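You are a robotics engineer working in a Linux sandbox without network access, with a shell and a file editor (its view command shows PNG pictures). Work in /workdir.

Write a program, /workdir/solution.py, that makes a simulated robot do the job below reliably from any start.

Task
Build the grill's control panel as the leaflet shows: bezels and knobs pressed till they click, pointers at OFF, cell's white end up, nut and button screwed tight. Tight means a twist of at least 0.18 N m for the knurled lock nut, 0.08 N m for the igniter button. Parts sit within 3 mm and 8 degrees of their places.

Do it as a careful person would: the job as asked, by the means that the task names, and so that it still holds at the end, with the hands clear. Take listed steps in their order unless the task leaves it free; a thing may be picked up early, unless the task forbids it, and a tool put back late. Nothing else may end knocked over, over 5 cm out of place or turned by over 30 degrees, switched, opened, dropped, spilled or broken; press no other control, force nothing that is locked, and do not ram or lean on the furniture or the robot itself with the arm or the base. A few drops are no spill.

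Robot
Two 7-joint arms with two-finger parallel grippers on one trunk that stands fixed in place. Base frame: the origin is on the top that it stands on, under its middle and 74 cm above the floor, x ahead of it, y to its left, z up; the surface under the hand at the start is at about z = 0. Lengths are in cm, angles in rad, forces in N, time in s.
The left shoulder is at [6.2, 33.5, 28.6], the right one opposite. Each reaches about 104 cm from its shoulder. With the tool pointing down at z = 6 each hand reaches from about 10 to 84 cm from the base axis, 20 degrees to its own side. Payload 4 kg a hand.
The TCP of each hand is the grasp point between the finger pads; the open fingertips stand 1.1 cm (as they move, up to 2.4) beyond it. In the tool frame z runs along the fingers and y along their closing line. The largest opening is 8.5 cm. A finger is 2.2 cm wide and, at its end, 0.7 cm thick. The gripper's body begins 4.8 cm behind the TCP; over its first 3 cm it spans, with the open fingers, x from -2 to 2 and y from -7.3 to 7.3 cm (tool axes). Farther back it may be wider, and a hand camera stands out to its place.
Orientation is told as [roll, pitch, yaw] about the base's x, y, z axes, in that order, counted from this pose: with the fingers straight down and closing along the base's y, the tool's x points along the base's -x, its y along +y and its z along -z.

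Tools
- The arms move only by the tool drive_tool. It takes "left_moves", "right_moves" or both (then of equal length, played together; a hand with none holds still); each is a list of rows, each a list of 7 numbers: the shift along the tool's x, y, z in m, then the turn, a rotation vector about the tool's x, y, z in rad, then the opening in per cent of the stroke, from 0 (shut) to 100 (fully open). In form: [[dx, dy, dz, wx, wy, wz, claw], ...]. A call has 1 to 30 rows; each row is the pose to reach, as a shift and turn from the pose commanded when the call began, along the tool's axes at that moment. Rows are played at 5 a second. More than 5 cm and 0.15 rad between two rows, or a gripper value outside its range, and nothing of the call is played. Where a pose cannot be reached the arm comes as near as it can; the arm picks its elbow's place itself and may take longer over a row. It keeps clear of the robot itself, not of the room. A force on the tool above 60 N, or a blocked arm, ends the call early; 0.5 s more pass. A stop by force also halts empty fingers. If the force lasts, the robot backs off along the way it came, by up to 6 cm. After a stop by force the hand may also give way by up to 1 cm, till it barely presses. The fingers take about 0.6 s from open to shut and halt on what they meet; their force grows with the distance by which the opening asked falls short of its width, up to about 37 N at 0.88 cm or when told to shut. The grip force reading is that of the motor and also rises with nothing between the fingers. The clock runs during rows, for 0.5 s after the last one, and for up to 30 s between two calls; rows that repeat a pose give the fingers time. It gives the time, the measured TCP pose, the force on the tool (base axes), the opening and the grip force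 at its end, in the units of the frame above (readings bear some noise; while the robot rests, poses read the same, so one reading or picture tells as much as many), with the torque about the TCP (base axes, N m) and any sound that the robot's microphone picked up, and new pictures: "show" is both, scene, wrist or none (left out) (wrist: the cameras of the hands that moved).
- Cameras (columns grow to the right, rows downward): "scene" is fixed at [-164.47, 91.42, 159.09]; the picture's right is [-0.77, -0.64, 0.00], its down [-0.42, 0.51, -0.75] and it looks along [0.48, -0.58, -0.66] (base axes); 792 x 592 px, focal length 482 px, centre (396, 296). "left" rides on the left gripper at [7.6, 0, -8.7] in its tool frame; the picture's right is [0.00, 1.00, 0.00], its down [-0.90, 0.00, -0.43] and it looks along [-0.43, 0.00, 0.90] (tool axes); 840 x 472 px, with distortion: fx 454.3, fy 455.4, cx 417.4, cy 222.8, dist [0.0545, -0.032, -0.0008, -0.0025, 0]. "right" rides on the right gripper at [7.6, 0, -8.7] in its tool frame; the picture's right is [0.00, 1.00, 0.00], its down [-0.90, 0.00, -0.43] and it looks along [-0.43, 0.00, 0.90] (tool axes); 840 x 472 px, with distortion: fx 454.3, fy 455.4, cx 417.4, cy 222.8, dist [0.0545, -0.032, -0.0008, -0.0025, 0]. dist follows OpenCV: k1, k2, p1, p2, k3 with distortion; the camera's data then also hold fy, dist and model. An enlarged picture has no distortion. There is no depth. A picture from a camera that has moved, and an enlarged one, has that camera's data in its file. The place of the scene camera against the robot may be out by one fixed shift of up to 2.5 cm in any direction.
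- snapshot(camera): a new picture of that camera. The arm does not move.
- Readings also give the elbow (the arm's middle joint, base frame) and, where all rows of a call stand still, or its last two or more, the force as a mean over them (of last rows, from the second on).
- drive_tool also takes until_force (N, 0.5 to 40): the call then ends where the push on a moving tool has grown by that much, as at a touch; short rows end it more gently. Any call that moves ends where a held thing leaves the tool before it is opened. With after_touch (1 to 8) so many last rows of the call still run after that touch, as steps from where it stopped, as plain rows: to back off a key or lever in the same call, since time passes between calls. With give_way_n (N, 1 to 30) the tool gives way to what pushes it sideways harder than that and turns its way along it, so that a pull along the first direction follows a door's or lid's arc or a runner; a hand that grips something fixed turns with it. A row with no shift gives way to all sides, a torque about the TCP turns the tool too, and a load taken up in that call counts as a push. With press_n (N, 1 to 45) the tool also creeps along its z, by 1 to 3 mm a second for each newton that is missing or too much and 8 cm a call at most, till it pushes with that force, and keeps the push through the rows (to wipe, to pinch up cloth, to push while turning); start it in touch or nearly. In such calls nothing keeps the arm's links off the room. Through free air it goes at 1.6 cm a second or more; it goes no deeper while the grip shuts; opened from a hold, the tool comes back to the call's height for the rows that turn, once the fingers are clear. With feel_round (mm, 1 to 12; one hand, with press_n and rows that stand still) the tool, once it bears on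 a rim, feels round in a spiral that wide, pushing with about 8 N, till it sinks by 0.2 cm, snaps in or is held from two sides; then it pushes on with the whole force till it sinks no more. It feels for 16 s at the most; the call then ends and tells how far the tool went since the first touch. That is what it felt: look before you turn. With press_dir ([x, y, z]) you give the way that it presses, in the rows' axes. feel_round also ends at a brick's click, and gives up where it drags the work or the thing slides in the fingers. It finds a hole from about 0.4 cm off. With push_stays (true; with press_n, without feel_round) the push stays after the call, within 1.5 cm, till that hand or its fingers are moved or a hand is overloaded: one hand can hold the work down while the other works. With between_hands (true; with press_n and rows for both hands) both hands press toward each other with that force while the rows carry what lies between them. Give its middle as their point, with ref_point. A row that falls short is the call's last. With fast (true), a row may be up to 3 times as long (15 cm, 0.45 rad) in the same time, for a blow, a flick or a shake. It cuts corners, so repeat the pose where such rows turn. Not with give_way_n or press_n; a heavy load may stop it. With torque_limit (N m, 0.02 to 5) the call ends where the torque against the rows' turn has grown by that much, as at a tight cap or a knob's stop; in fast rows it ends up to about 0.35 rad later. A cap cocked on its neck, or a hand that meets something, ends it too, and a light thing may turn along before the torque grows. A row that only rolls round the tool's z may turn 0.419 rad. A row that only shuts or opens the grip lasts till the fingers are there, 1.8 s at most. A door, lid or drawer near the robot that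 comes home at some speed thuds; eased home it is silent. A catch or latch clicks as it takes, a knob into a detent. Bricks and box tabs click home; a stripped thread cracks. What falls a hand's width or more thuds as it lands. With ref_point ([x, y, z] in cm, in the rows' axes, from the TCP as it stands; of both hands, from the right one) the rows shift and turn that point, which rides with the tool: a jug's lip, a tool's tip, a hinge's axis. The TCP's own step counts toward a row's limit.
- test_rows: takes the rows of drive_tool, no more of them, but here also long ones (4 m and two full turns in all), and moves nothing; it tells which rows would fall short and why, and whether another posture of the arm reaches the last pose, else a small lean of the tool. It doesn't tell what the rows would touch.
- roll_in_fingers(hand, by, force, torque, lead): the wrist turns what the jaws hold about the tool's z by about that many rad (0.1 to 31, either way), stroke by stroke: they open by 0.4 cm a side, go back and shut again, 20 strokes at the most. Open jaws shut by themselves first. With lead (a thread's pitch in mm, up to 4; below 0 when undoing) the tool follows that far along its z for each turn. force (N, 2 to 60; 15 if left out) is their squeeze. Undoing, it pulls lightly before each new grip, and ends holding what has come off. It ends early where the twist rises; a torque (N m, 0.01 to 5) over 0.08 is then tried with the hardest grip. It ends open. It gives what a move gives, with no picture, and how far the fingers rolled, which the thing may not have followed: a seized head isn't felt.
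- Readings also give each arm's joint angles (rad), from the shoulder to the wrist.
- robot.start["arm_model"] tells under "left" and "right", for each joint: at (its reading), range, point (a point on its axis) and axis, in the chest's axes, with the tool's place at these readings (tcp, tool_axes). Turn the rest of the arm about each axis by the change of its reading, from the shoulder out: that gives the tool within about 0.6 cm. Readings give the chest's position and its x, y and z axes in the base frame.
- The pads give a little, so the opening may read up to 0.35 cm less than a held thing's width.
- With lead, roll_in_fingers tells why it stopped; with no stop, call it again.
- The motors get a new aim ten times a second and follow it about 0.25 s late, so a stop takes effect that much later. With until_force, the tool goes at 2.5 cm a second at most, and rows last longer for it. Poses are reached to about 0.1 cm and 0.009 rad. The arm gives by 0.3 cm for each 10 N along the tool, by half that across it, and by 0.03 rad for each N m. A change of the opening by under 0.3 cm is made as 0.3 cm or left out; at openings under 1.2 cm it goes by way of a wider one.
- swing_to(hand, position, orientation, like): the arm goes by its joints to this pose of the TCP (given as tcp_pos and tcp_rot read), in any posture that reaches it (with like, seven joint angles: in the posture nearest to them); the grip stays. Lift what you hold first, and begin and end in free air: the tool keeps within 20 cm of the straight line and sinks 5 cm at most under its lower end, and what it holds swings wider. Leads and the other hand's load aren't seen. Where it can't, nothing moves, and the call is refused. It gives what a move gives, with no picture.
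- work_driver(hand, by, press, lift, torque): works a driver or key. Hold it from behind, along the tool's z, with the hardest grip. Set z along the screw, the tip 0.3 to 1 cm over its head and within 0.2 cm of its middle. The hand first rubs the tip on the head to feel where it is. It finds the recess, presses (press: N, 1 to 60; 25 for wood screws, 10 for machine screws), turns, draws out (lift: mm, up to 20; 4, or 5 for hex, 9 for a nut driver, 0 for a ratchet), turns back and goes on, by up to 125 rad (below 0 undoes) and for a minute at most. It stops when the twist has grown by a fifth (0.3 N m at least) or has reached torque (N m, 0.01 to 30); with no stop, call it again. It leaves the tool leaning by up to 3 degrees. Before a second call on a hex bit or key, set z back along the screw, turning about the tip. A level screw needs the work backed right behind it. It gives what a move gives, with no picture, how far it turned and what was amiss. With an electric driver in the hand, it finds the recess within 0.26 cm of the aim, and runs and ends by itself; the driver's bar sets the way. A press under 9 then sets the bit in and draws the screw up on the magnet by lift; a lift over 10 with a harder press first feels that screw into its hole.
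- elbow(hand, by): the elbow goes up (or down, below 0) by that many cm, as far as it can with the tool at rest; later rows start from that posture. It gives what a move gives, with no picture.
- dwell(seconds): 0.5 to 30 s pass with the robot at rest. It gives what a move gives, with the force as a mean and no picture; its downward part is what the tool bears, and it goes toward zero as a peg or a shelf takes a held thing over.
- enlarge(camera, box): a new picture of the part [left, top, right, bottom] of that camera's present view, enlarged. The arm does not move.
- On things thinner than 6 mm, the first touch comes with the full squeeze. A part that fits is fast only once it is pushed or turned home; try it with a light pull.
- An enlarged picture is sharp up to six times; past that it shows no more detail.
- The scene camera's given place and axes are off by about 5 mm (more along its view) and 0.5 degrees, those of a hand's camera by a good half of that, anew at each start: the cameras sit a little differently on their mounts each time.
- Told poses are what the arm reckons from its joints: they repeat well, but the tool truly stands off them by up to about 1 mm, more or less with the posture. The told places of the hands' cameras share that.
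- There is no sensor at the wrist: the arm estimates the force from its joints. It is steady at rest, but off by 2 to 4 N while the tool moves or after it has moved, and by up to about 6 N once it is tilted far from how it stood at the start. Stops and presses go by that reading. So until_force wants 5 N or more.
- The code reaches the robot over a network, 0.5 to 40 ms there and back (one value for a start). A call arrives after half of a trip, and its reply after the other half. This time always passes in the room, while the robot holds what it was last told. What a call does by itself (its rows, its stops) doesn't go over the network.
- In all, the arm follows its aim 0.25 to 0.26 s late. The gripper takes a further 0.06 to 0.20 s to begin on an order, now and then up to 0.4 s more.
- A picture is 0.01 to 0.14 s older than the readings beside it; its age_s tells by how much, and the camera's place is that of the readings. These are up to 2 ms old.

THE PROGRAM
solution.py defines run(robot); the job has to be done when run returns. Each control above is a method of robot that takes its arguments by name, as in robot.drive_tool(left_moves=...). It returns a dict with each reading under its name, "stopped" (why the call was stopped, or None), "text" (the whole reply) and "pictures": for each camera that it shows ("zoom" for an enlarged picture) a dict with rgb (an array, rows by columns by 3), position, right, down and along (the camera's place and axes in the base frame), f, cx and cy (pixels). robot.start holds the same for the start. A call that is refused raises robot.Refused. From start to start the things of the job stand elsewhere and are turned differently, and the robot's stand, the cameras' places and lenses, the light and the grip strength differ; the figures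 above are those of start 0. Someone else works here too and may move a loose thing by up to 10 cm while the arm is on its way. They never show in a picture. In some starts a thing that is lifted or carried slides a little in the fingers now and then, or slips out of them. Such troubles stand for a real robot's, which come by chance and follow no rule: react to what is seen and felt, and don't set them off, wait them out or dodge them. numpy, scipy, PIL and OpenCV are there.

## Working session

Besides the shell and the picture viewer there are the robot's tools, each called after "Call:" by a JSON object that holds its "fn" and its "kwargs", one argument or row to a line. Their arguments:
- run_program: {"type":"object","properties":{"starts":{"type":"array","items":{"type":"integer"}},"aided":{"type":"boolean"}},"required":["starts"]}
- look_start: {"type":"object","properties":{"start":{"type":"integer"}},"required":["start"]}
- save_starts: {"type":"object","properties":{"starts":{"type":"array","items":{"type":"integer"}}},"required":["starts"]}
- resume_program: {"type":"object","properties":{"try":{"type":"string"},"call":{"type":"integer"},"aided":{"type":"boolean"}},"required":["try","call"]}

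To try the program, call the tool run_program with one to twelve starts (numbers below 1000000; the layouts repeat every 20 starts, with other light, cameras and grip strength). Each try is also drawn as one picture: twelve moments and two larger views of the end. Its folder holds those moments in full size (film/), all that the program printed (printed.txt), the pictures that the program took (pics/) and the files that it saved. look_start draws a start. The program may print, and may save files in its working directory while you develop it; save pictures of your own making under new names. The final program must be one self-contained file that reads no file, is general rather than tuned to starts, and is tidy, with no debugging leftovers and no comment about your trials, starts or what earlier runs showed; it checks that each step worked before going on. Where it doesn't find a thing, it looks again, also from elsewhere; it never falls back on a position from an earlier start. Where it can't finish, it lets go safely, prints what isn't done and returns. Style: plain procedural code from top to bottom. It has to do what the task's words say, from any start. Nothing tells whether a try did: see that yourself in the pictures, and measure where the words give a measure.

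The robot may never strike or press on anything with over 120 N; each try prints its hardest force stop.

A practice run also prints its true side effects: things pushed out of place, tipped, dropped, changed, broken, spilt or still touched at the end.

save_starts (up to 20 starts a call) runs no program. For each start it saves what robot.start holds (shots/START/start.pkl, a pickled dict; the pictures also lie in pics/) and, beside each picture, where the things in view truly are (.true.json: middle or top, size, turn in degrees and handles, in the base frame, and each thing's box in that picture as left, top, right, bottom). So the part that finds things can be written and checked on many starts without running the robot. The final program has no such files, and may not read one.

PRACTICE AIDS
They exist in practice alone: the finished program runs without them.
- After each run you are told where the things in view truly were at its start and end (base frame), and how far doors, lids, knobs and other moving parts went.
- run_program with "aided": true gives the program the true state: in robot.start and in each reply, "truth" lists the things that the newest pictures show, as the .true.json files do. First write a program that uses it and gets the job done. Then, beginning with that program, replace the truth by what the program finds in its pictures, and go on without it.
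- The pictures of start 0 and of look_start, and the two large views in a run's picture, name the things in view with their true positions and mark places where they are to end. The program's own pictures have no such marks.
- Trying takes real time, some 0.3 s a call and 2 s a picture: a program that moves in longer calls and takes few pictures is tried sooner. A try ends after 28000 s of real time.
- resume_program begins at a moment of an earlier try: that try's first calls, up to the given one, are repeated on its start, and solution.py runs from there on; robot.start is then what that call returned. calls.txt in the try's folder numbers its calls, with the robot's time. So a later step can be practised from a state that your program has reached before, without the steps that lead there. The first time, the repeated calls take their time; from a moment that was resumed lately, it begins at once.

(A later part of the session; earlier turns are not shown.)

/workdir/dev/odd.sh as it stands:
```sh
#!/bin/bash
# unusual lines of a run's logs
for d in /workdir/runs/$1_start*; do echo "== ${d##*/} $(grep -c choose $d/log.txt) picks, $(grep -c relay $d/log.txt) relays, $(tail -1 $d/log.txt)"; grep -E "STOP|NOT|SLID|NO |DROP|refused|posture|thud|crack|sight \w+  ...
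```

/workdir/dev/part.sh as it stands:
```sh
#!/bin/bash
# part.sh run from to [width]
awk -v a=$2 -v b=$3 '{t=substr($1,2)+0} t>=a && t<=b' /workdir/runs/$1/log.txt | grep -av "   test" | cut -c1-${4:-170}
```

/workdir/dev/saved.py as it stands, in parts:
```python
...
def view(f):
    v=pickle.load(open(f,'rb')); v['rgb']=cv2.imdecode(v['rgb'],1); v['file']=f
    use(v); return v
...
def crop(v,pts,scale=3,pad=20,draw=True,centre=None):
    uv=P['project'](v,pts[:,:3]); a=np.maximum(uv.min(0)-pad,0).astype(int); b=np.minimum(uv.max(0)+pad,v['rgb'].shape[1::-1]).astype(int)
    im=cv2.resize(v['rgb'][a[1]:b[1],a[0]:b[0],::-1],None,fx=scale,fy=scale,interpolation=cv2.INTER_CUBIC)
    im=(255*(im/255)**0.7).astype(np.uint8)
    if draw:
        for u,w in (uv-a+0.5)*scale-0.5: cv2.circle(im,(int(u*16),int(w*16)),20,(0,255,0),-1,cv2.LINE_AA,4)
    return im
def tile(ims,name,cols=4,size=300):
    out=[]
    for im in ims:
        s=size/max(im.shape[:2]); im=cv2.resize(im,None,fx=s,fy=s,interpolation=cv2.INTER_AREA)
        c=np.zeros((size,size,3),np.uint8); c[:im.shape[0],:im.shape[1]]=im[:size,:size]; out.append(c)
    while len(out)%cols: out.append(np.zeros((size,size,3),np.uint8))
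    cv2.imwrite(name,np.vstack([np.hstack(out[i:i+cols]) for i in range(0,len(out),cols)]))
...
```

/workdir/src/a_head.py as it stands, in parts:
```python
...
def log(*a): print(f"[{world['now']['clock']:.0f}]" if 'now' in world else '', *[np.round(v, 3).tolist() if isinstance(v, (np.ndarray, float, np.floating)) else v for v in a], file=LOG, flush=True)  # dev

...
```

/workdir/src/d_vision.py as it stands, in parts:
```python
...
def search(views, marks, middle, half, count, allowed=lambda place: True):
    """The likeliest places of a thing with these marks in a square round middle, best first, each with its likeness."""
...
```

Call:
{"fn": "run_program", "kwargs": {
  "starts": [80,81,82,83,84,85,98]
}}

```text
start 80: the program ran to its end; ended at 1477 s after 862 calls; force stops 0; side effects: none; picture: runs/032_start80/film.png
truly, at the start (base frame, cm): control panel middle [44.8, 14.2, 1.7], turned -91.0 degrees; gas valve middle [34.7, 51.9, 3.2], turned 19.0 degrees; gas valve middle [50.4, 48.1, 3.2], turned -5.0 degrees; gas valve middle [18.8, 22.6, 3.2], turned -151.0 degrees; igniter module middle [45.6, 60.6, 3.7], turned -57.0 degrees; igniter cell middle [32.1, 46.3, 2.5], turned -71.0 degrees; knob bezel middle [12.5, -13.5, 0.7], turned 109.0 degrees; control knob middle [13.0, -26.5, 1.6], turned -4.0 degrees; knob bezel middle [33.2, -17.0, 0.7], turned -22.0 degrees; control knob middle [23.3, -31.9, 1.6], turned -48.0 degrees; knob bezel middle [47.4, -16.0, 0.7], turned 174.0 degrees; control knob middle [37.1, -25.6, 1.6], turned 62.0 degrees; knob bezel middle [65.5, -10.8, 0.7], turned 107.0 degrees; control knob middle [54.6, -24.3, 1.6], turned 93.0 degrees; knurled lock nut middle [61.3, 47.4, 0.5], turned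 168.0 degrees; igniter button middle [58.4, 53.8, 1.3], turned 147.0 degrees
truly, at the end (base frame, cm): control panel middle [30.0, 14.0, 6.5], turned -90.0 degrees; gas valve middle [31.2, 32.6, 5.2], turned -89.0 degrees; gas valve middle [31.2, 22.6, 5.2], turned -90.0 degrees; knob bezel middle [30.0, 22.5, 6.6], turned 154.0 degrees; control knob middle [30.0, -4.5, 8.4], turned -89.0 degrees; knob bezel middle [29.9, 32.5, 6.6], turned 38.0 degrees; control knob middle [30.0, 5.5, 8.4], turned -90.0 degrees; control knob middle [30.0, 22.5, 8.4], turned -91.0 degrees; control knob middle [30.0, 32.5, 8.4], turned -90.0 degrees; knurled lock nut middle [27.1, 14.0, 6.8], turned 107.0 degrees; igniter button middle [27.1, 14.0, 8.9], turned 88.0 degrees; kebab skewer middle [25.1, 67.1, 9.1], turned -90.0 degrees; kebab skewer middle [25.1, 71.4, 9.1], turned -90.0 degrees; kebab skewer middle [30.1, 67.1, 9.1], turned -90.0 degrees; kebab skewer middle [25.1, 76.1, 9.1], turned -90.0 degrees; kebab skewer middle [30.1, 71.6, 9.1], turned -90.0 degrees

start 81: the program ran to its end; ended at 1348 s after 803 calls; force stops 0; side effects: none; picture: runs/032_start81/film.png
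truly, at the start (base frame, cm): control panel middle [45.3, 4.9, 1.7], turned -92.0 degrees; gas valve middle [50.9, 46.1, 3.2], turned 56.0 degrees; gas valve middle [6.9, 23.6, 3.2], turned 53.0 degrees; igniter module middle [30.3, 35.3, 3.7], turned 81.0 degrees; igniter cell middle [39.9, 55.0, 2.5], turned -161.0 degrees; control knob middle [18.5, -44.5, 1.6], turned -168.0 degrees; knob bezel middle [37.3, -28.6, 0.7], turned -76.0 degrees; control knob middle [25.8, -36.1, 1.6], turned -113.0 degrees; knob bezel middle [45.8, -25.9, 0.7], turned 176.0 degrees; control knob middle [41.4, -38.4, 1.6], turned -176.0 degrees; knob bezel middle [62.7, -25.2, 0.7], turned 168.0 degrees; control knob middle [59.1, -44.6, 1.6], turned 147.0 degrees; knurled lock nut middle [46.3, 33.6, 0.5], turned -3.0 degrees; igniter button middle [52.0, 52.5, 1.3], turned 75.0 degrees; leaflet middle [63.9, 4.0, 13.3], turned -90.0 degrees; kebab skewer middle [30.1, 61.6, 9.1], turned -90.0 degrees
truly, at the end (base frame, cm): control panel middle [30.0, 4.0, 6.5], turned -90.0 degrees; gas valve middle [31.2, 22.5, 5.2], turned -90.0 degrees; gas valve middle [31.2, 12.6, 5.2], turned -90.0 degrees; knob bezel middle [30.0, 22.5, 6.6], turned 80.0 degrees; control knob middle [30.0, -14.5, 8.4], turned -90.0 degrees; control knob middle [30.0, 22.5, 8.4], turned -90.0 degrees; knob bezel middle [29.9, -14.5, 6.6], turned -147.0 degrees; control knob middle [30.0, 12.6, 8.4], turned -90.0 degrees; kebab skewer middle [30.1, 61.6, 9.1], turned -90.0 degrees; rub tin middle [7.5, -65.5, 0.8], turned -6.0 degrees; smoking chips carton middle [21.5, -66.0, 0.8], turned 5.0 degrees

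start 82: the program ran to its end; ended at 1282 s after 760 calls; force stops 0; side effects: none; picture: runs/032_start82/film.png
truly, at the start (base frame, cm): control panel middle [45.2, -26.0, 1.7], turned -90.0 degrees; gas valve middle [10.3, 7.1, 3.2], turned 71.0 degrees; gas valve middle [21.5, 4.7, 3.2], turned 178.0 degrees; gas valve middle [58.4, 16.5, 3.2], turned -162.0 degrees; gas valve middle [7.7, -11.5, 3.2], turned 142.0 degrees; igniter module middle [47.5, 6.0, 3.7], turned -118.0 degrees; igniter cell middle [35.8, 16.2, 2.5], turned -94.0 degrees; knob bezel middle [8.0, -45.7, 0.7], turned -8.0 degrees; control knob middle [12.4, -72.1, 1.6], turned -126.0 degrees; knob bezel middle [27.7, -60.8, 0.7], turned -63.0 degrees; control knob middle [22.0, -72.2, 1.6], turned -123.0 degrees; knob bezel middle [37.5, -60.0, 0.7], turned 3.0 degrees; control knob middle [36.4, -67.2, 1.6], turned 174.0 degrees; knob bezel middle [48.4, -54.9, 0.7], turned -93.0 degrees; control knob middle [58.5, -64.8, 1.6], turned -26.0 degrees; knurled lock nut middle [59.1, 7.8, 0.5], turned -17.0 degrees
truly, at the end (base frame, cm): control panel middle [30.0, -26.0, 6.5], turned -90.0 degrees; gas valve middle [31.2, -34.5, 5.2], turned -89.0 degrees; gas valve middle [31.2, -17.4, 5.2], turned -89.0 degrees; gas valve middle [31.2, -7.4, 5.2], turned -90.0 degrees; igniter module middle [27.1, -26.0, 4.9], turned -91.0 degrees; knob bezel middle [30.0, -44.5, 6.6], turned -26.0 degrees; control knob middle [30.0, -17.4, 8.4], turned -89.0 degrees; knob bezel middle [30.0, -17.5, 6.6], turned 78.0 degrees; control knob middle [30.0, -34.5, 8.4], turned -89.0 degrees; knob bezel middle [30.0, -34.5, 6.6], turned 7.0 degrees; control knob middle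 [30.0, -44.4, 8.4], turned -90.0 degrees; knurled lock nut middle [27.1, -26.0, 6.8], turned -42.0 degrees; igniter button middle [27.1, -26.0, 8.9], turned 83.0 degrees; kebab skewer middle [25.1, 36.1, 9.1], turned -90.0 degrees; kebab skewer middle [30.1, 31.6, 9.1], turned -90.0 degrees

start 83: the program ran to its end; ended at 1442 s after 856 calls; force stops 0; side effects: none; picture: runs/032_start83/film.png
truly, at the start (base frame, cm): control panel middle [44.7, -6.0, 1.7], turned -88.0 degrees; gas valve middle [18.5, -16.1, 3.2], turned 108.0 degrees; gas valve middle [42.5, 24.6, 3.2], turned 66.0 degrees; igniter module middle [51.3, 25.6, 3.7], turned 87.0 degrees; igniter cell middle [55.1, 38.8, 2.5], turned -119.0 degrees; knob bezel middle [16.6, -25.2, 0.7], turned -159.0 degrees; control knob middle [14.6, -44.6, 1.6], turned -149.0 degrees; knob bezel middle [32.1, -40.8, 0.7], turned -61.0 degrees; control knob middle [29.1, -52.5, 1.6], turned -125.0 degrees; knob bezel middle [44.3, -36.8, 0.7], turned -87.0 degrees; control knob middle [42.1, -52.1, 1.6], turned -106.0 degrees; knob bezel middle [64.8, -36.7, 0.7], turned 25.0 degrees; control knob middle [50.9, -47.4, 1.6], turned -57.0 degrees; knurled lock nut middle [57.8, 26.8, 0.5], turned 165.0 degrees; igniter button middle [38.0, 40.9, 1.3], turned 174.0 degrees; leaflet middle [63.9, -5.8, 13.3], turned -88.0 degrees
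truly, at the end (base frame, cm): control panel middle [30.0, -6.0, 6.5], turned -90.0 degrees; gas valve middle [31.2, -24.5, 5.2], turned -90.0 degrees; gas valve middle [31.2, -14.5, 5.2], turned -90.0 degrees; knob bezel middle [30.0, -24.5, 6.6], turned -144.0 degrees; control knob middle [30.0, -24.5, 8.4], turned -89.0 degrees; control knob middle [30.0, -14.5, 8.4], turned -91.0 degrees; control knob middle [30.0, 12.5, 8.4], turned -90.0 degrees; knob bezel middle [30.0, -14.5, 6.6], turned 115.0 degrees; control knob middle [30.0, 2.5, 8.4], turned -90.0 degrees; igniter button middle [27.1, -6.0, 8.9], turned 101.0 degrees; rub tin middle [7.5, -75.5, 0.8], turned -6.0 degrees; smoking chips carton middle [21.5, -76.0, 0.8], turned 5.0 degrees

start 84: the program ran to its end; ended at 6793 s after 2511 calls; force stops 0; side effects: none; picture: runs/032_start84/film.png
truly, at the start (base frame, cm): control panel middle [44.2, -1.9, 1.7], turned -91.0 degrees; gas valve middle [33.7, 46.5, 3.2], turned -55.0 degrees; gas valve middle [11.8, 17.0, 3.2], turned -165.0 degrees; gas valve middle [41.5, 30.8, 3.2], turned 68.0 degrees; igniter module middle [62.6, 45.4, 3.7], turned -33.0 degrees; igniter cell middle [35.0, 53.3, 2.5], turned -27.0 degrees; knob bezel middle [17.5, -30.7, 0.7], turned -94.0 degrees; knob bezel middle [29.1, -34.5, 0.7], turned -67.0 degrees; control knob middle [32.4, -43.0, 1.6], turned -149.0 degrees; knob bezel middle [41.2, -31.2, 0.7], turned -87.0 degrees; control knob middle [42.1, -40.0, 1.6], turned 91.0 degrees; knob bezel middle [53.8, -31.8, 0.7], turned -88.0 degrees; control knob middle [53.9, -48.2, 1.6], turned 76.0 degrees; knurled lock nut middle [52.8, 30.7, 0.5], turned -33.0 degrees; igniter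 button middle [45.2, 48.1, 1.3], turned 106.0 degrees; leaflet middle [63.0, 1.2, 13.3], turned -92.0 degrees
truly, at the end (base frame, cm): control panel middle [30.0, -1.0, 6.5], turned -90.0 degrees; gas valve middle [31.2, -19.5, 5.2], turned -90.0 degrees; knob bezel middle [30.0, -9.5, 6.6], turned -85.0 degrees; control knob middle [18.1, -42.5, 1.6], turned -156.0 degrees; knob bezel middle [45.4, -24.3, 0.7], turned -144.0 degrees; control knob middle [32.4, -43.0, 1.6], turned -149.0 degrees; knob bezel middle [30.0, 7.5, 6.6], turned -27.0 degrees; control knob middle [42.1, -40.0, 1.6], turned 91.0 degrees; knob bezel middle [30.0, 17.5, 6.6], turned -28.0 degrees; control knob middle [53.9, -48.2, 1.6], turned 76.0 degrees; igniter button middle [27.1, -1.0, 8.9], turned 32.0 degrees; kebab skewer middle [25.1, 61.1, 9.1], turned -90.0 degrees; kebab skewer middle [25.1, 56.4, 9.1], turned -90.0 degrees; kebab skewer middle [25.1, 52.1, 9.1], turned -90.0 degrees; kebab skewer middle [30.1, 60.9, 9.1], turned -90.0 degrees; kebab skewer middle [30.1, 56.6, 9.1], turned -90.0 degrees
Stopped: no bezel could be found and built in
Not done: bezel, knob, knob, knob, knob

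start 85: the program ran to its end; ended at 2612 s after 1378 calls; force stops 0; side effects: none; picture: runs/032_start85/film.png
truly, at the start (base frame, cm): control panel middle [45.4, 5.0, 1.7], turned -88.0 degrees; gas valve middle [11.3, 45.7, 3.2], turned 14.0 degrees; gas valve middle [29.7, 36.3, 3.2], turned -156.0 degrees; gas valve middle [17.7, 39.3, 3.2], turned 167.0 degrees; gas valve middle [7.7, 19.1, 3.2], turned -45.0 degrees; igniter cell middle [26.6, 41.9, 2.5], turned 66.0 degrees; control knob middle [22.2, -38.5, 1.6], turned 61.0 degrees; knob bezel middle [23.0, -26.7, 0.7], turned -113.0 degrees; control knob middle [35.3, -35.9, 1.6], turned -28.0 degrees; knob bezel middle [42.8, -26.5, 0.7], turned 165.0 degrees; control knob middle [36.7, -43.8, 1.6], turned 54.0 degrees; knob bezel middle [59.4, -27.3, 0.7], turned -89.0 degrees; control knob middle [55.2, -45.3, 1.6], turned 86.0 degrees; knurled lock nut middle [58.8, 33.0, 0.5], turned 49.0 degrees; igniter button middle [57.2, 51.5, 1.3], turned -27.0 degrees; kebab skewer middle [30.1, 57.1, 9.1], turned -90.0 degrees
truly, at the end (base frame, cm): control panel middle [30.0, 4.0, 6.5], turned -90.0 degrees; gas valve middle [31.2, -4.5, 5.2], turned -90.0 degrees; gas valve middle [31.2, -14.5, 5.2], turned -90.0 degrees; igniter module middle [27.1, 4.0, 4.9], turned 88.0 degrees; knob bezel middle [30.0, -4.5, 6.6], turned -103.0 degrees; control knob middle [30.0, -14.5, 8.4], turned -89.0 degrees; knob bezel middle [30.0, -14.5, 6.6], turned -106.0 degrees; control knob middle [30.0, 22.5, 8.4], turned -90.0 degrees; knob bezel middle [29.9, 22.5, 6.6], turned -152.0 degrees; control knob middle [30.0, 12.5, 8.4], turned -91.0 degrees; knob bezel middle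 [29.9, 12.5, 6.6], turned -27.0 degrees; knurled lock nut middle [27.1, 4.0, 6.8], turned 4.0 degrees; igniter button middle [27.1, 4.0, 8.9], turned -105.0 degrees; kebab skewer middle [25.1, 61.4, 9.1], turned -90.0 degrees; kebab skewer middle [25.1, 66.1, 9.1], turned -90.0 degrees; kebab skewer middle [25.1, 57.1, 9.1], turned -90.0 degrees

start 98: the program ran to its end; ended at 1406 s after 847 calls; force stops 0; side effects: none; picture: runs/032_start98/film.png
truly, at the start (base frame, cm): control panel middle [44.4, -27.7, 1.7], turned -90.0 degrees; gas valve middle [15.9, -5.1, 3.2], turned -8.0 degrees; gas valve middle [46.3, 0.8, 3.2], turned -159.0 degrees; gas valve middle [15.5, 3.6, 3.2], turned -65.0 degrees; gas valve middle [67.8, 9.9, 3.2], turned -98.0 degrees; igniter module middle [27.3, 6.9, 3.7], turned 7.0 degrees; igniter cell middle [20.6, 16.8, 2.5], turned 37.0 degrees; knob bezel middle [13.4, -55.4, 0.7], turned 5.0 degrees; control knob middle [22.3, -67.7, 1.6], turned 121.0 degrees; knob bezel middle [23.1, -57.4, 0.7], turned -69.0 degrees; control knob middle [31.6, -72.4, 1.6], turned 47.0 degrees; knob bezel middle [34.3, -58.3, 0.7], turned -14.0 degrees; control knob middle [45.7, -69.6, 1.6], turned -80.0 degrees; knob bezel middle [62.8, -53.5, 0.7], turned -61.0 degrees; control knob middle [59.2, -72.0, 1.6], turned -36.0 degrees; knurled lock nut middle [38.5, 5.4, 0.5], turned 142.0 degrees
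truly, at the end (base frame, cm): control panel middle [30.0, -26.0, 6.5], turned -90.0 degrees; gas valve middle [31.2, -17.4, 5.2], turned -90.0 degrees; gas valve middle [31.2, -7.5, 5.2], turned -90.0 degrees; gas valve middle [31.2, -34.4, 5.2], turned -89.0 degrees; knob bezel middle [30.1, -44.5, 6.6], turned 50.0 degrees; control knob middle [30.0, -7.5, 8.4], turned -89.0 degrees; knob bezel middle [29.9, -7.5, 6.6], turned 22.0 degrees; knob bezel middle [30.0, -17.5, 6.6], turned 61.0 degrees; control knob middle [30.0, -17.4, 8.4], turned -89.0 degrees; control knob middle [30.0, -44.4, 8.4], turned -91.0 degrees; knurled lock nut middle [27.1, -26.0, 6.8], turned 101.0 degrees; igniter button middle [27.1, -26.0, 8.9], turned -112.0 degrees
```

```bash
cd /workdir; dev/odd.sh 032 150 12; grep -a -n "bezel" runs/032_start84/log.txt | grep -av "fallen?" | grep -av "   test" | cut -c1-170 | head -70
```

```text
== 032_start80 19 picks, 2 relays, [1477] END 0 left
[389]   pressed {} [0.059, -0.048, 0.009, 0.005, -0.0] [0.6, 1.2, 10.0] 
[1159]   pressed {} [-0.008, 0.024, 0.168, -0.002, 0.002] [-0.9, -4.0, 8.7] 
== 032_start81 21 picks, 3 relays, [1348] END 0 left
[427]   pressed {} [0.024, -0.036, 1.376, 0.0, 0.007] [0.7, 0.4, 7.9] 
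[433]   pressed {'feel_round': 4} [-0.006, 0.084, -0.004, 0.0, -0.007] [-0.1, 0.4, 2.1] : it sank and bears again, or is held from two sides; the comm
[710]   NO GRIP [0.006, -0.104, -0.063, -0.007, -0.002] 
== 032_start82 19 picks, 2 relays, [1282] END 0 left
[296]   pressed {} [-0.04, -0.003, 1.013, 0.001, 0.005] [0.2, -0.6, 9.6] 
[300]   pressed {'feel_round': 4} [-0.07, -0.143, 0.003, -0.0, 0.003] [-0.5, -1.0, 4.1] ): it sank and bears again, or is held from two sides; the com
[377]   pressed {} [-0.097, -0.055, 1.014, 0.005, 0.003] [0.2, -4.1, 7.8] 
[381]   pressed {'feel_round': 4} [-0.177, -0.185, 0.014, 0.007, 0.011] [-0.1, -5.2, 1.8] ): it sank and bears again, or is held from two sides; the c
[1014]   pressed {} [0.041, 0.029, 0.405, 0.002, 0.005] [-0.1, -1.7, 11.1] 
[1023]   pressed {'feel_round': 4} [-0.219, -0.101, 0.145, 0.003, -0.015] [1.1, -0.4, 3.7] ): it sank and bears again, or is held from two sides; the 
== 032_start83 21 picks, 1 relays, [1442] END 0 left
[220]   pressed {} [0.017, -0.017, 1.473, 0.0, 0.002] [-2.9, 2.5, 8.8] 
[225]   pressed {'feel_round': 4} [0.177, 0.193, 0.263, 0.0, 0.007] [1.7, -0.4, 0.4] : it sank and bears again, or is held from two sides; the comm
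[352]   pressed {} [0.107, 0.045, 1.411, -0.0, 0.003] [-1.5, -1.1, 7.7] 
[355]   pressed {'feel_round': 4} [0.257, -0.045, 0.221, -0.0, 0.007] [1.2, -0.9, 1.0] ): it sank and bears again, or is held from two sides; the com
[675]   STOP left stopped in row 5 (left hand): the held thing left the tool; the commanded pose is now the  [55.0, 38.89, 14.28, 1.316, 0.002] [55.10
[675]   DROPPED cell [55.0, 38.89, 14.28, 1.316, 0.002]
[970]   NO GRIP [-0.011, 0.034, 0.041, 0.001, -0.004] 
[1235]   pressed {} [0.074, 0.037, 2.037, 0.005, 0.007] [1.3, -2.8, 9.6] 
[1252]   pressed {'feel_round': 4} [0.064, -0.073, 1.617, -0.016, 0.004] [0.6, 0.0, -0.9] 
[1361]    posture right [14.26, -49.44, 11.57, 1.523, -0.504] [-0.696, 0.559, 0.876, 2.25, -0.475, 1.112, 0.328]
[1373]    posture right [16.96, -57.57, 12.68, 1.562, -0.497] [-0.731, 0.661, 0.85, 1.965, -0.492, 1.297, 0.288]
== 032_start84 33 picks, 14 relays, [6793] END 5 left
[293]    posture right [15.46, 10.17, 13.12, 5.241, 0.754] [0.216, 0.778, -0.974, 2.238, -0.794, 0.093, 1.965]
[333]   STOP left stopped in row 8 (left hand): the held thing left the tool; the commanded pose is now the  [25.4, -4.0, 13.03, 2.854, -0.004] [30.02
[333]   DROPPED valve [25.4, -4.0, 13.03, 2.854, -0.004]
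[1324]   STOP right stopped in row 5 (right hand): the held thing left the tool; the commanded pose is now the [44.98, -28.9, 11.48, 1.571, -0.002] [4
[1324]   DROPPED bezel [44.98, -28.9, 11.48, 1.571, -0.002]
[1380]   sight bezel None [1.0, 0.296] False
[1453]   pressed {} [-0.02, -0.01, 0.364, 0.003, -0.004] [-1.8, 0.0, 9.8] 
[1470]   pressed {'feel_round': 4} [0.08, -0.05, 0.304, 0.0, -0.002] [2.7, 1.2, 9.8] 
[1485]   sight bezel None [0.809, 0.256] False
[1699]   NO GRIP [0.03, -0.016, 0.053, 0.0, 0.0] 
[1713]   NO GRIP [0.08, -0.048, 0.082, -0.004, 0.002] 
[1923]   NO GRIP [0.187, -0.145, 0.501, 0.009, 0.008] 
== 032_start85 36 picks, 12 relays, [2612] END 0 left
[298]   STOP left stopped in row 6 (left hand): the held thing left the tool; the commanded pose is now the  [47.66, 30.43, 12.94, 2.194, 0.002] [30.0
[298]   DROPPED valve [47.66, 30.43, 12.94, 2.194, 0.002]
[340]    posture left [10.34, 49.29, 12.13, 4.953, -0.504] [-0.866, 0.534, 0.923, 2.288, -0.456, 1.108, 0.346]
[355]    posture left [44.62, 54.64, 13.17, 5.232, -0.501] [-0.33, 0.735, 0.808, 1.768, -0.967, 1.342, -0.538]
[438]   STOP left stopped in row 4 (left hand): the held thing left the tool; the commanded pose is now the  [44.84, 53.92, 10.49, 3.716, 0.005] [44.9
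[438]   DROPPED valve [44.84, 53.92, 10.49, 3.716, 0.005]
[571] heard: thud
[571]   STOP left stopped in row 7 (left hand): the held thing left the tool; the commanded pose is now the  [14.95, -11.83, 15.02, 1.044, 1.154] [14.
[571]   DROPPED valve [14.95, -11.83, 15.02, 1.044, 1.154]
[856]   pressed {} [0.062, 0.034, 1.492, -0.005, 0.001] [-3.3, 0.0, 10.3] 
[864]   pressed {'feel_round': 4} [0.332, -0.046, 0.312, -0.005, -0.018] [-2.0, -0.3, 1.1] ): it sank and bears again, or is held from two sides; the 
[901]   pressed {} [-0.045, 0.045, 1.398, 0.003, 0.0] [-1.8, -1.5, 10.5] 
== 032_start98 21 picks, 3 relays, [1406] END 0 left
[1093]   NO GRIP [0.003, -0.042, -0.079, -0.002, 0.0] 
[1284]    posture right [30.04, -34.45, 15.88, 1.044, -0.001] [1.079, 0.152, 1.302, 2.368, -0.222, 0.745, -1.714]
12:[154] found bezel 1.631 [53.773, -31.851, 0.0, 0.0] 
13:[154] found bezel 1.61 [29.059, -34.528, 0.0, 0.0] 
15:[154] found bezel 1.593 [41.138, -31.24, 0.0, 0.0] 
16:[154] found bezel 1.538 [17.389, -30.656, 0.0, 0.0] 
127:[1132] choose bezel (2.9, 18.5) right at [53.773, -31.851, 0.0, 0.0] yaw 1.309 pitch 0 w 5.7 cost 0.869  end [30.029, 17.477, 8.419, 2.356, 0.0]
128:[1136]   sight bezel [53.77, -31.884, 0.0, -0.0] [1.0, 0.48] 
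138:[1178]   seated bezel 0.541 [0.035, 0.02, -0.0, -0.0] 
139:[1178] choose bezel (2.9, 8.5) right at [41.138, -31.24, 0.0, 0.0] yaw 1.309 pitch 0 w 5.7 cost 0.042  end [30.023, 7.477, 8.419, 2.356, 0.0]
140:[1183]   sight bezel [41.214, -31.151, 0.0, -0.0] [1.0, 0.456] 
147:[1211]   seated bezel 0.513 [0.018, -0.001, 0.0, -0.0] 
148:[1225] choose bezel (2.9, -8.5) left at [17.389, -30.656, 0.0, 0.0] yaw 2.618 pitch 0 w 5.7 cost 5.602  end [30.021, -9.427, 8.419, 2.88, 0.0]
149:[1232]   sight bezel [17.595, -30.574, 0.0, -0.0] [1.0, 0.512] 
159:[1271]   seated bezel 0.44 [0.078, -0.01, -0.0, -0.0] 
160:[1284] choose bezel (2.9, -18.5) right at [29.059, -34.528, 0.0, 0.0] yaw 1.833 pitch -0.3 w 5.7 cost 6.437 relay end [45.148, -29.256, 2.735, 2.094, -0.3]
161:[1289]   sight bezel [29.051, -34.576, 0.0, -0.0] [0.992, 0.575] 
165:[1310] choose bezel (2.9, -18.5) right at [44.986, -28.975, 0.0, 0.264] yaw 1.573 pitch 0 w 5.7 cost 0.224  end [30.009, -19.523, 8.419, 2.356, 0.0]
166:[1314]   sight bezel [45.01, -28.816, 0.0, 0.264] [1.0, 0.445] 
169:[1324]   DROPPED bezel [44.98, -28.9, 11.48, 1.571, -0.002]
171:[1357] found bezel 1.395 [49.3, -29.482, 0.0, 0.0] 
172:[1377] choose bezel (2.9, -18.5) right at [49.3, -29.482, 0.0, 0.0] yaw 1.309 pitch 0 w 5.7 cost 0.224  end [30.009, -19.523, 8.419, 2.356, 0.0]
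173:[1380]   sight bezel None [1.0, 0.296] False
175:[1413] found bezel 1.44 [49.358, -29.488, 0.0, 0.0] 
176:[1425] choose bezel (2.9, -18.5) right at [49.358, -29.488, 0.0, 0.0] yaw 2.094 pitch 0 w 5.7 cost 0.224  end [30.009, -19.523, 8.419, 2.356, 0.0]
177:[1430]   sight bezel [49.117, -29.37, 0.0, -0.0] [0.441, 0.318] 
187:[1484] choose bezel (2.9, -18.5) right at [49.114, -29.364, 0.0, 0.006] yaw 1.838 pitch 0 w 5.7 cost 3.224  end [30.009, -19.523, 8.419, 2.356, 0.0]
188:[1485]   sight bezel None [0.809, 0.256] False
200:[1648] found fallen bezel 0.361 [49.223, -29.421, 1.316] []
201:[1687] choose bezel (2.9, -18.5) right at [49.223, -29.425, 0.666, 0.0] yaw 3.142 pitch 0 w 5.7 cost -44.776 relay end [58.998, -39.006, 2.499, 2.88, 0.0]
205:[1702] choose bezel (2.9, -18.5) right at [49.28, -29.424, 0.697, 0.0] yaw 3.927 pitch 0 w 5.7 cost -41.576 relay end [59.005, -39.005, 2.499, 3.665, -0.002]
220:[1871] found fallen bezel 0.369 [49.308, -29.508, 1.293] []
221:[1911] choose bezel (2.9, -18.5) right at [49.322, -29.518, 0.642, 0.0] yaw 2.356 pitch -0.3 w 5.7 cost -43.915 relay end [58.868, -39.237, 2.741, 1.047, -0.281]
254:[2485] found bezel 0.993 [23.4, 11.172, 0.0, 0.0] 
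255:[2506] choose bezel (2.9, -18.5) right at [23.4, 11.172, 0.0, 0.0] yaw 3.142 pitch 0.75 w 5.7 cost 13.988 relay end [58.824, -38.342, 2.713, 1.833, 0.75]
256:[2512]   sight bezel None [0.0, 0.158] False
328:[3883] found fallen bezel 0.336 [27.413, 7.552, 3.461] []
331:[4060] found fallen bezel 0.338 [49.049, -29.164, 1.278] []
332:[4079] choose bezel (2.9, -18.5) right at [48.834, -28.884, 0.552, 2.226] yaw 2.226 pitch 0.3 w 5.7 cost -44.221 relay end [48.063, -29.235, 2.747, 1.833, -0.127]
337:[4126] found bezel 1.425 [45.397, -24.518, 0.0, 0.0] 
338:[4139] choose bezel (2.9, -18.5) right at [45.397, -24.518, 0.0, 0.0] yaw 2.618 pitch 0 w 5.7 cost 0.224  end [30.009, -19.523, 8.419, 2.356, 0.0]
339:[4143]   sight bezel None [0.0, 0.247] False
341:[4173] found bezel 1.432 [45.35, -24.521, 0.0, 0.0] 
342:[4186] choose bezel (2.9, -18.5) right at [45.35, -24.521, 0.0, 0.0] yaw 4.189 pitch 0 w 5.7 cost 0.224  end [30.009, -19.523, 8.419, 3.926, 0.0]
343:[4189]   sight bezel None [1.0, 0.279] False
353:[4302] found fallen bezel 0.372 [45.44, -24.31, 1.298] []
354:[4344] choose bezel (2.9, -18.5) right at [45.443, -24.328, 0.648, 0.0] yaw 2.094 pitch 0 w 5.7 cost -44.736 relay end [58.983, -38.984, 2.499, 1.833, 0.02]
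358:[4364] choose bezel (2.9, -18.5) right at [45.47, -24.375, 0.685, 0.0] yaw 3.403 pitch 0 w 5.7 cost -41.653 relay end [59.002, -39.039, 2.499, 3.142, -0.002]
371:[4493] found fallen bezel 0.349 [45.374, -24.332, 1.299] []
372:[4533] choose bezel (2.9, -18.5) right at [45.376, -24.348, 0.649, 0.0] yaw 2.618 pitch -0.3 w 5.7 cost -43.898 relay end [58.839, -39.233, 2.738, 1.047, -0.289]
376:[4555] choose bezel (2.9, -18.5) right at [45.481, -24.4, 0.677, 0.0] yaw 4.189 pitch 0.3 w 5.7 cost -40.896 relay end [58.82, -39.217, 2.738, 3.927, 0.288]
486:[6771] found fallen bezel 0.327 [26.39, -12.941, 0.764] []
```

```bash
cd /workdir; dev/part.sh 032_start84 1310 1945 170 | grep -av "fallen?"; dev/part.sh 032_start84 4070 4130 170 | grep -av "fallen?"; ls runs/032_start84/*.pkl | grep -E "sight_bezel|sight_fallen|held_bezel" | xargs -n1 basename | tr '\n' ' '; tail -n 12 runs/032_start84/printed.txt | cut -c1-200
```

```text
[1310] choose bezel (2.9, -18.5) right at [44.986, -28.975, 0.0, 0.264] yaw 1.573 pitch 0 w 5.7 cost 0.224  end [30.009, -19.523, 8.419, 2.356, 0.0]
[1314]   sight bezel [45.01, -28.816, 0.0, 0.264] [1.0, 0.445] 
[1322]   grip 5.55 38.7 [-0.05, 0.026, 0.031, 0.005, 0.0] [-1.1, 0.5, -0.2]
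[1324]   STOP right stopped in row 5 (right hand): the held thing left the tool; the commanded pose is now the [44.98, -28.9, 11.48, 1.571, -0.002] [45.01, -28.816, 11.49
[1324]   DROPPED bezel [44.98, -28.9, 11.48, 1.571, -0.002]
[1327]   truth []
[1357] found bezel 1.395 [49.3, -29.482, 0.0, 0.0] 
[1377] choose bezel (2.9, -18.5) right at [49.3, -29.482, 0.0, 0.0] yaw 1.309 pitch 0 w 5.7 cost 0.224  end [30.009, -19.523, 8.419, 2.356, 0.0]
[1380]   sight bezel None [1.0, 0.296] False
[1383]   truth []
[1413] found bezel 1.44 [49.358, -29.488, 0.0, 0.0] 
[1425] choose bezel (2.9, -18.5) right at [49.358, -29.488, 0.0, 0.0] yaw 2.094 pitch 0 w 5.7 cost 0.224  end [30.009, -19.523, 8.419, 2.356, 0.0]
[1430]   sight bezel [49.117, -29.37, 0.0, -0.0] [0.441, 0.318] 
[1439]   grip 5.74 38.7 [0.033, 0.01, 0.051, 0.001, 0.0] [0.2, 0.0, 3.4]
[1443]   held [0.107, 0.003, 0.006] -0.0 -0.0 [0.403, 0.365]
[1451]   lowered [-0.03, -0.02, 0.384, 0.005, -0.005] [-0.6, -0.5, 2.0]
[1453]   pressed {} [-0.02, -0.01, 0.364, 0.003, -0.004] [-1.8, 0.0, 9.8] 
[1453]   held [0.283, 0.028, -0.452] -0.206 -0.0 [0.393, 0.544]
[1470]   pressed {'feel_round': 4} [0.08, -0.05, 0.304, 0.0, -0.002] [2.7, 1.2, 9.8] 
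[1470]   held [-0.013, -0.008, -0.003] -0.0 -0.0 [0.532, 0.555]
[1474]   held [0.109, 0.016, 0.003] -0.0 0.0 [0.362, 0.459]
[1481]   put down [0.044, 0.048, -0.043, 0.0, -0.004]
[1484] choose bezel (2.9, -18.5) right at [49.114, -29.364, 0.0, 0.006] yaw 1.838 pitch 0 w 5.7 cost 3.224  end [30.009, -19.523, 8.419, 2.356, 0.0]
[1485]   sight bezel None [0.809, 0.256] False
[1488]   truth []
[1648] found fallen bezel 0.361 [49.223, -29.421, 1.316] []
[1687] choose bezel (2.9, -18.5) right at [49.223, -29.425, 0.666, 0.0] yaw 3.142 pitch 0 w 5.7 cost -44.776 relay end [58.998, -39.006, 2.499, 2.88, 0.0]
[1691]   sight fallen 0.426 [0.055, 0.001, 0.031] []
[1699]   grip 3.15 39.0 [0.03, -0.016, 0.053, 0.0, 0.0] [-1.4, 0.0, 0.7]
[1699]   NO GRIP [0.03, -0.016, 0.053, 0.0, 0.0] 
[1702] choose bezel (2.9, -18.5) right at [49.28, -29.424, 0.697, 0.0] yaw 3.927 pitch 0 w 5.7 cost -41.576 relay end [59.005, -39.005, 2.499, 3.665, -0.002]
[1705]   sight fallen 0.443 [0.028, 0.034, 0.021] []
[1713]   grip 3.15 38.5 [0.08, -0.048, 0.082, -0.004, 0.002] [-1.4, 0.8, -0.2]
[1713]   NO GRIP [0.08, -0.048, 0.082, -0.004, 0.002] 
[1719]   truth []
[1871] found fallen bezel 0.369 [49.308, -29.508, 1.293] []
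[1911] choose bezel (2.9, -18.5) right at [49.322, -29.518, 0.642, 0.0] yaw 2.356 pitch -0.3 w 5.7 cost -43.915 relay end [58.868, -39.237, 2.741, 1.047, -0.281]
[1915]   sight fallen 0.373 [0.065, -0.102, 0.021] []
[1923]   grip 0.0 28.4 [0.187, -0.145, 0.501, 0.009, 0.008] [-0.4, -1.5, 9.3]
[1923]   NO GRIP [0.187, -0.145, 0.501, 0.009, 0.008] 
[1930]   truth []
[4079] choose bezel (2.9, -18.5) right at [48.834, -28.884, 0.552, 2.226] yaw 2.226 pitch 0.3 w 5.7 cost -44.221 relay end [48.063, -29.235, 2.747, 1.833, -0.127]
[4084]   sight fallen 0.341 [-0.051, 0.035, 0.009] []
[4092]   grip 0.0 31.0 [0.001, -0.02, -0.063, -0.005, 0.0] [-3.0, 0.0, -0.9]
[4092]   NO GRIP [0.001, -0.02, -0.063, -0.005, 0.0] 
[4098]   truth []
[4126] found bezel 1.425 [45.397, -24.518, 0.0, 0.0] 
v022_sight_fallen.pkl v049_sight_bezel.pkl v050_held_bezel.pkl v052_sight_bezel.pkl v053_held_bezel.pkl v055_sight_bezel.pkl v056_held_bezel.pkl v058_sight_bezel.pkl v059_held_bezel.pkl v060_sight_bezel.pkl v071_sight_bezel.pkl v081_sight_bezel.pkl v082_held_bezel.pkl v083_held_bezel.pkl v084_held_bezel.pkl v085_held_bezel.pkl v086_sight_bezel.pkl v103_sight_fallen.pkl v104_sight_fallen.pkl v121_sight_fallen.pkl v155_sight_bezel.pkl v284_sight_fallen.pkl v294_sight_bezel.pkl v305_sight_bezel.pkl v321_sight_fallen.pkl v322_sight_fallen.pkl v338_sight_fallen.pkl v339_sight_fallen.pkl Stopped: no bezel could be found and built in
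Not done: bezel, knob, knob, knob, knob
```

```bash
cd /workdir; cat > /tmp/v4.py <<'EOF'
import sys; sys.path.insert(0,'/workdir/dev')
from saved import *
ims=[]
for n,c in (('060_sight_bezel',(45,-28.8)),('071_sight_bezel',(49.2,-29.4)),('081_sight_bezel',(49.2,-29.4)),('082_held_bezel',None),('103_sight_fallen',(49.2,-29.4)),('121_sight_fallen',(49.2,-29.4)),('305_sight_bezel',(45.4,-24.4)),('338_sight_fallen',(45.4,-24.4))):
    v=view(f'runs/032_start84/v{n}.pkl')
    z=0
    if c is None: c=v['tool'][:2]; z=v['tool'][2]-2.5
    pts=np.array([[c[0]+a,c[1]+b,z+d] for a in(-3.5,3.5) for b in (-3.5,3.5) for d in (0,1.3)])
    ims.append(crop(v,pts,3,6,False))
tile(ims,'/tmp/a.png',4,330)
EOF
python3 /tmp/v4.py
```

```text
(no output)
```

View /tmp/a.png

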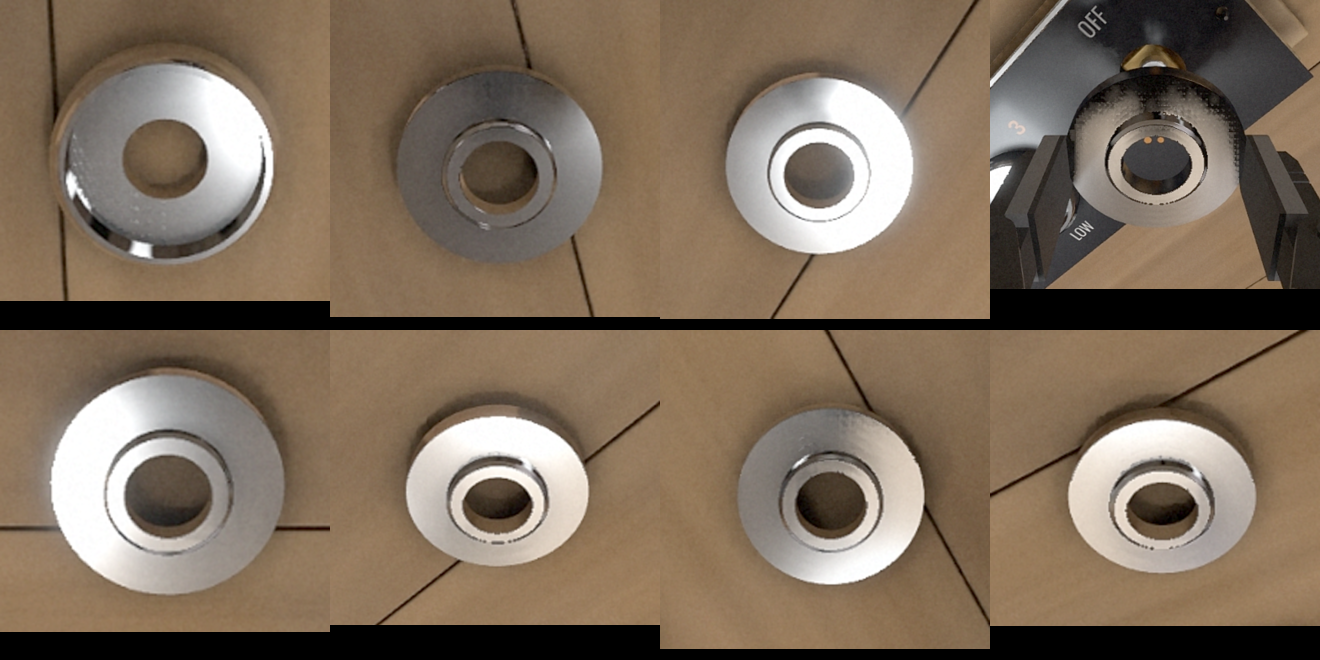

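```bash
cd /workdir; cat > /tmp/g.py <<'EOF'
import glob,re,numpy as np,collections
rows=[]
for f in sorted(glob.glob('/workdir/runs/0[23]*/log.txt')):
    L=open(f,errors='ignore').read().splitlines(); kind=None
    for i,l in enumerate(L):
        m=re.search(r'choose (\w+) .* pitch (\S+) w (\S+)',l)
        if m: kind,pitch,w=m.group(1),float(m.group(2)),float(m.group(3))
        m=re.search(r'  grip (\S+) (\S+) \[(.*?)\]',l)
        if m and kind=='bezel' and pitch==0 and float(m.group(1))>5:
            rows.append((float(m.group(1)),float(m.group(3).split(',')[2]),any('DROPPED' in x or 'SLID' in x for x in L[i+1:i+4]),f.split('/')[-2]))
a=np.array([r[:2] for r in rows]); print(len(a)); print(sorted(collections.Counter(np.round(a[:,0]*20)/20).items()))
print([r for r in rows if r[2] or r[0]<5.6])
EOF
python3 /tmp/g.py; cat dev/t_stock.py; cat dev/inject2.py; sed -n 1,3p runs/032_start84/calls.txt; grep -n -E " 13(2[2-9])\." runs/032_start84/calls.txt | head
```

```text
176
[(np.float64(5.5), 11), (np.float64(5.55), 26), (np.float64(5.6), 8), (np.float64(5.65), 17), (np.float64(5.7), 41), (np.float64(5.75), 36), (np.float64(5.8), 37)]
[(5.55, 0.031, False, '021_start1'), (5.52, -0.009, False, '021_start3'), (5.52, -0.019, False, '021_start3'), (5.56, 0.011, False, '021_start8'), (5.53, 0.061, False, '021_start9'), (5.55, 0.081, False, '022_start37'), (5.53, 0.011, False, '022_start50'), (5.53, 0.051, False, '022_start50'), (5.57, -0.039, False, '022_start51'), (5.57, 0.011, False, '022_start51'), (5.5, 0.091, False, '023_start0'), (5.51, -0.069, False, '023_start10'), (5.57, 0.101, False, '023_start10'), (5.55, 0.061, False, '023_start11'), (5.56, 0.051, False, '023_start12'), (5.52, 0.001, False, '024_start3'), (5.81, 0.081, True, '024_start4'), (5.58, 0.071, False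, '024_start4'), (5.69, -0.009, True, '024_start4'), (5.54, -0.039, False, '024_start4'), (5.55, -0.009, False, '025_start63'), (5.51, 0.011, False, '025_start63'), (5.57, 0.051, False, '025_start64'), (5.51, 0.021, False, '025_start64'), (5.58, -0.009, False, '025_start66'), (5.54, 0.051, False, '026_start70'), (5.54, 0.001, False, '026_start70'), (5.56, 0.061, False, '026_start71'), (5.51, -0.009, False, '029_start73'), (5.51, 0.011, False, '029_start73'), (5.53, 0.061, False, '029_start76'), (5.53, -0.009, False, '029_start76'), (5.53, -0.039, False, '029_start76'), (5.56, 0.001, False, '029_start77'), (5.56, -0.019, False, '029_start77'), (5.52, -0.039, False, '029_start79'), (5.54, 0.041, False, '032_start80'), (5.56, 0.051, False, '032_start81'), (5.51, 0.001, False, '032_start83'), (5.55, 0.031, True, '032_start84'), (5.81, 0.031, True, '032_start85'), (5.54, 0.041, False, '032_start98')]
import sys,time,resource,pickle,shutil,os; sys.path.insert(0,'/workdir/dev')
from sv import *
os.chdir('/tmp'); P['log']=lambda *a:None
for run in sys.argv[1:]:
    V,T=survey(run); W=P['world']; W.pop('bench',0); t=time.time(); P['take_stock'](V); shutil.copy('map.pkl',f'/tmp/map_{run}.pkl')
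    ok=lambda k,p: any(q[0]==k and np.hypot(*(p[:2]-q[1:3]))<1.2 for q in T)
    print(run,'%.0fs'%(time.time()-t),resource.getrusage(0).ru_maxrss//1024,'MB',len(W['things'])-1,'wrong',[(t['kind'],t['place'][:2].round()) for t in W['things'][2:] if not ok(t['kind'],t['place'])],'low true',sorted((round(float(f[0]),2),f[1]) for f in W['dbg'] if ok(*f[1:]))[:2],'high false',sorted((round(float(f[0]),2),f[1]) for f in W['dbg'] if not ok(*f[1:]))[-2:],flush=True)
    pickle.dump({k:v for k,v in W.items() if k!='now'},open(f'/tmp/world_{run}.pkl','wb'))


# ---- experiment: open the fingers in mid carry for some of the first parts, and end after the panel
START = int(os.getcwd().split('start')[1]); RNG = np.random.default_rng(START + SEED)
plain_travel, plain_fill = travel, fill
def fill(robot, kind, seat):
    if kind == LAST: raise Unfinished('end of the experiment')
    world['drop now'] = kind in DROPS and (kind != 'valve' or PARTS[kind]['seats'].index(seat) in ((START % 4, (START + 2) % 4)[:DROPS.count(kind)]))
    plain_fill(robot, kind, seat)
def travel(robot, hand, goal, opening, load=None):
    if not (load and world['drop now']): return plain_travel(robot, hand, goal, opening, load)
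    world['drop now'] = False
    steps = in_steps(here(hand), route(hand, here(hand), goal, 0, load), 3.5)
    k = int(RNG.integers(len(steps) + 1))
    if k: move(robot, hand, steps[:k], 0)
    stand_still(robot, hand, load['width'] + 0.6); stand_still(robot, hand, 0)
    log('INJECTED', load['thing']['kind'], here(hand), k, len(steps))
    return False
1 1.6 s drive_tool
2 7.8 s swing_to
3 10.4 s drive_tool
727:727 1322.2 s drive_tool
728:728 1324.1 s drive_tool
729:729 1325.8 s drive_tool
730:730 1327.3 s drive_tool
731:731 1327.3 s snapshot
732:732 1328.8 s drive_tool
```

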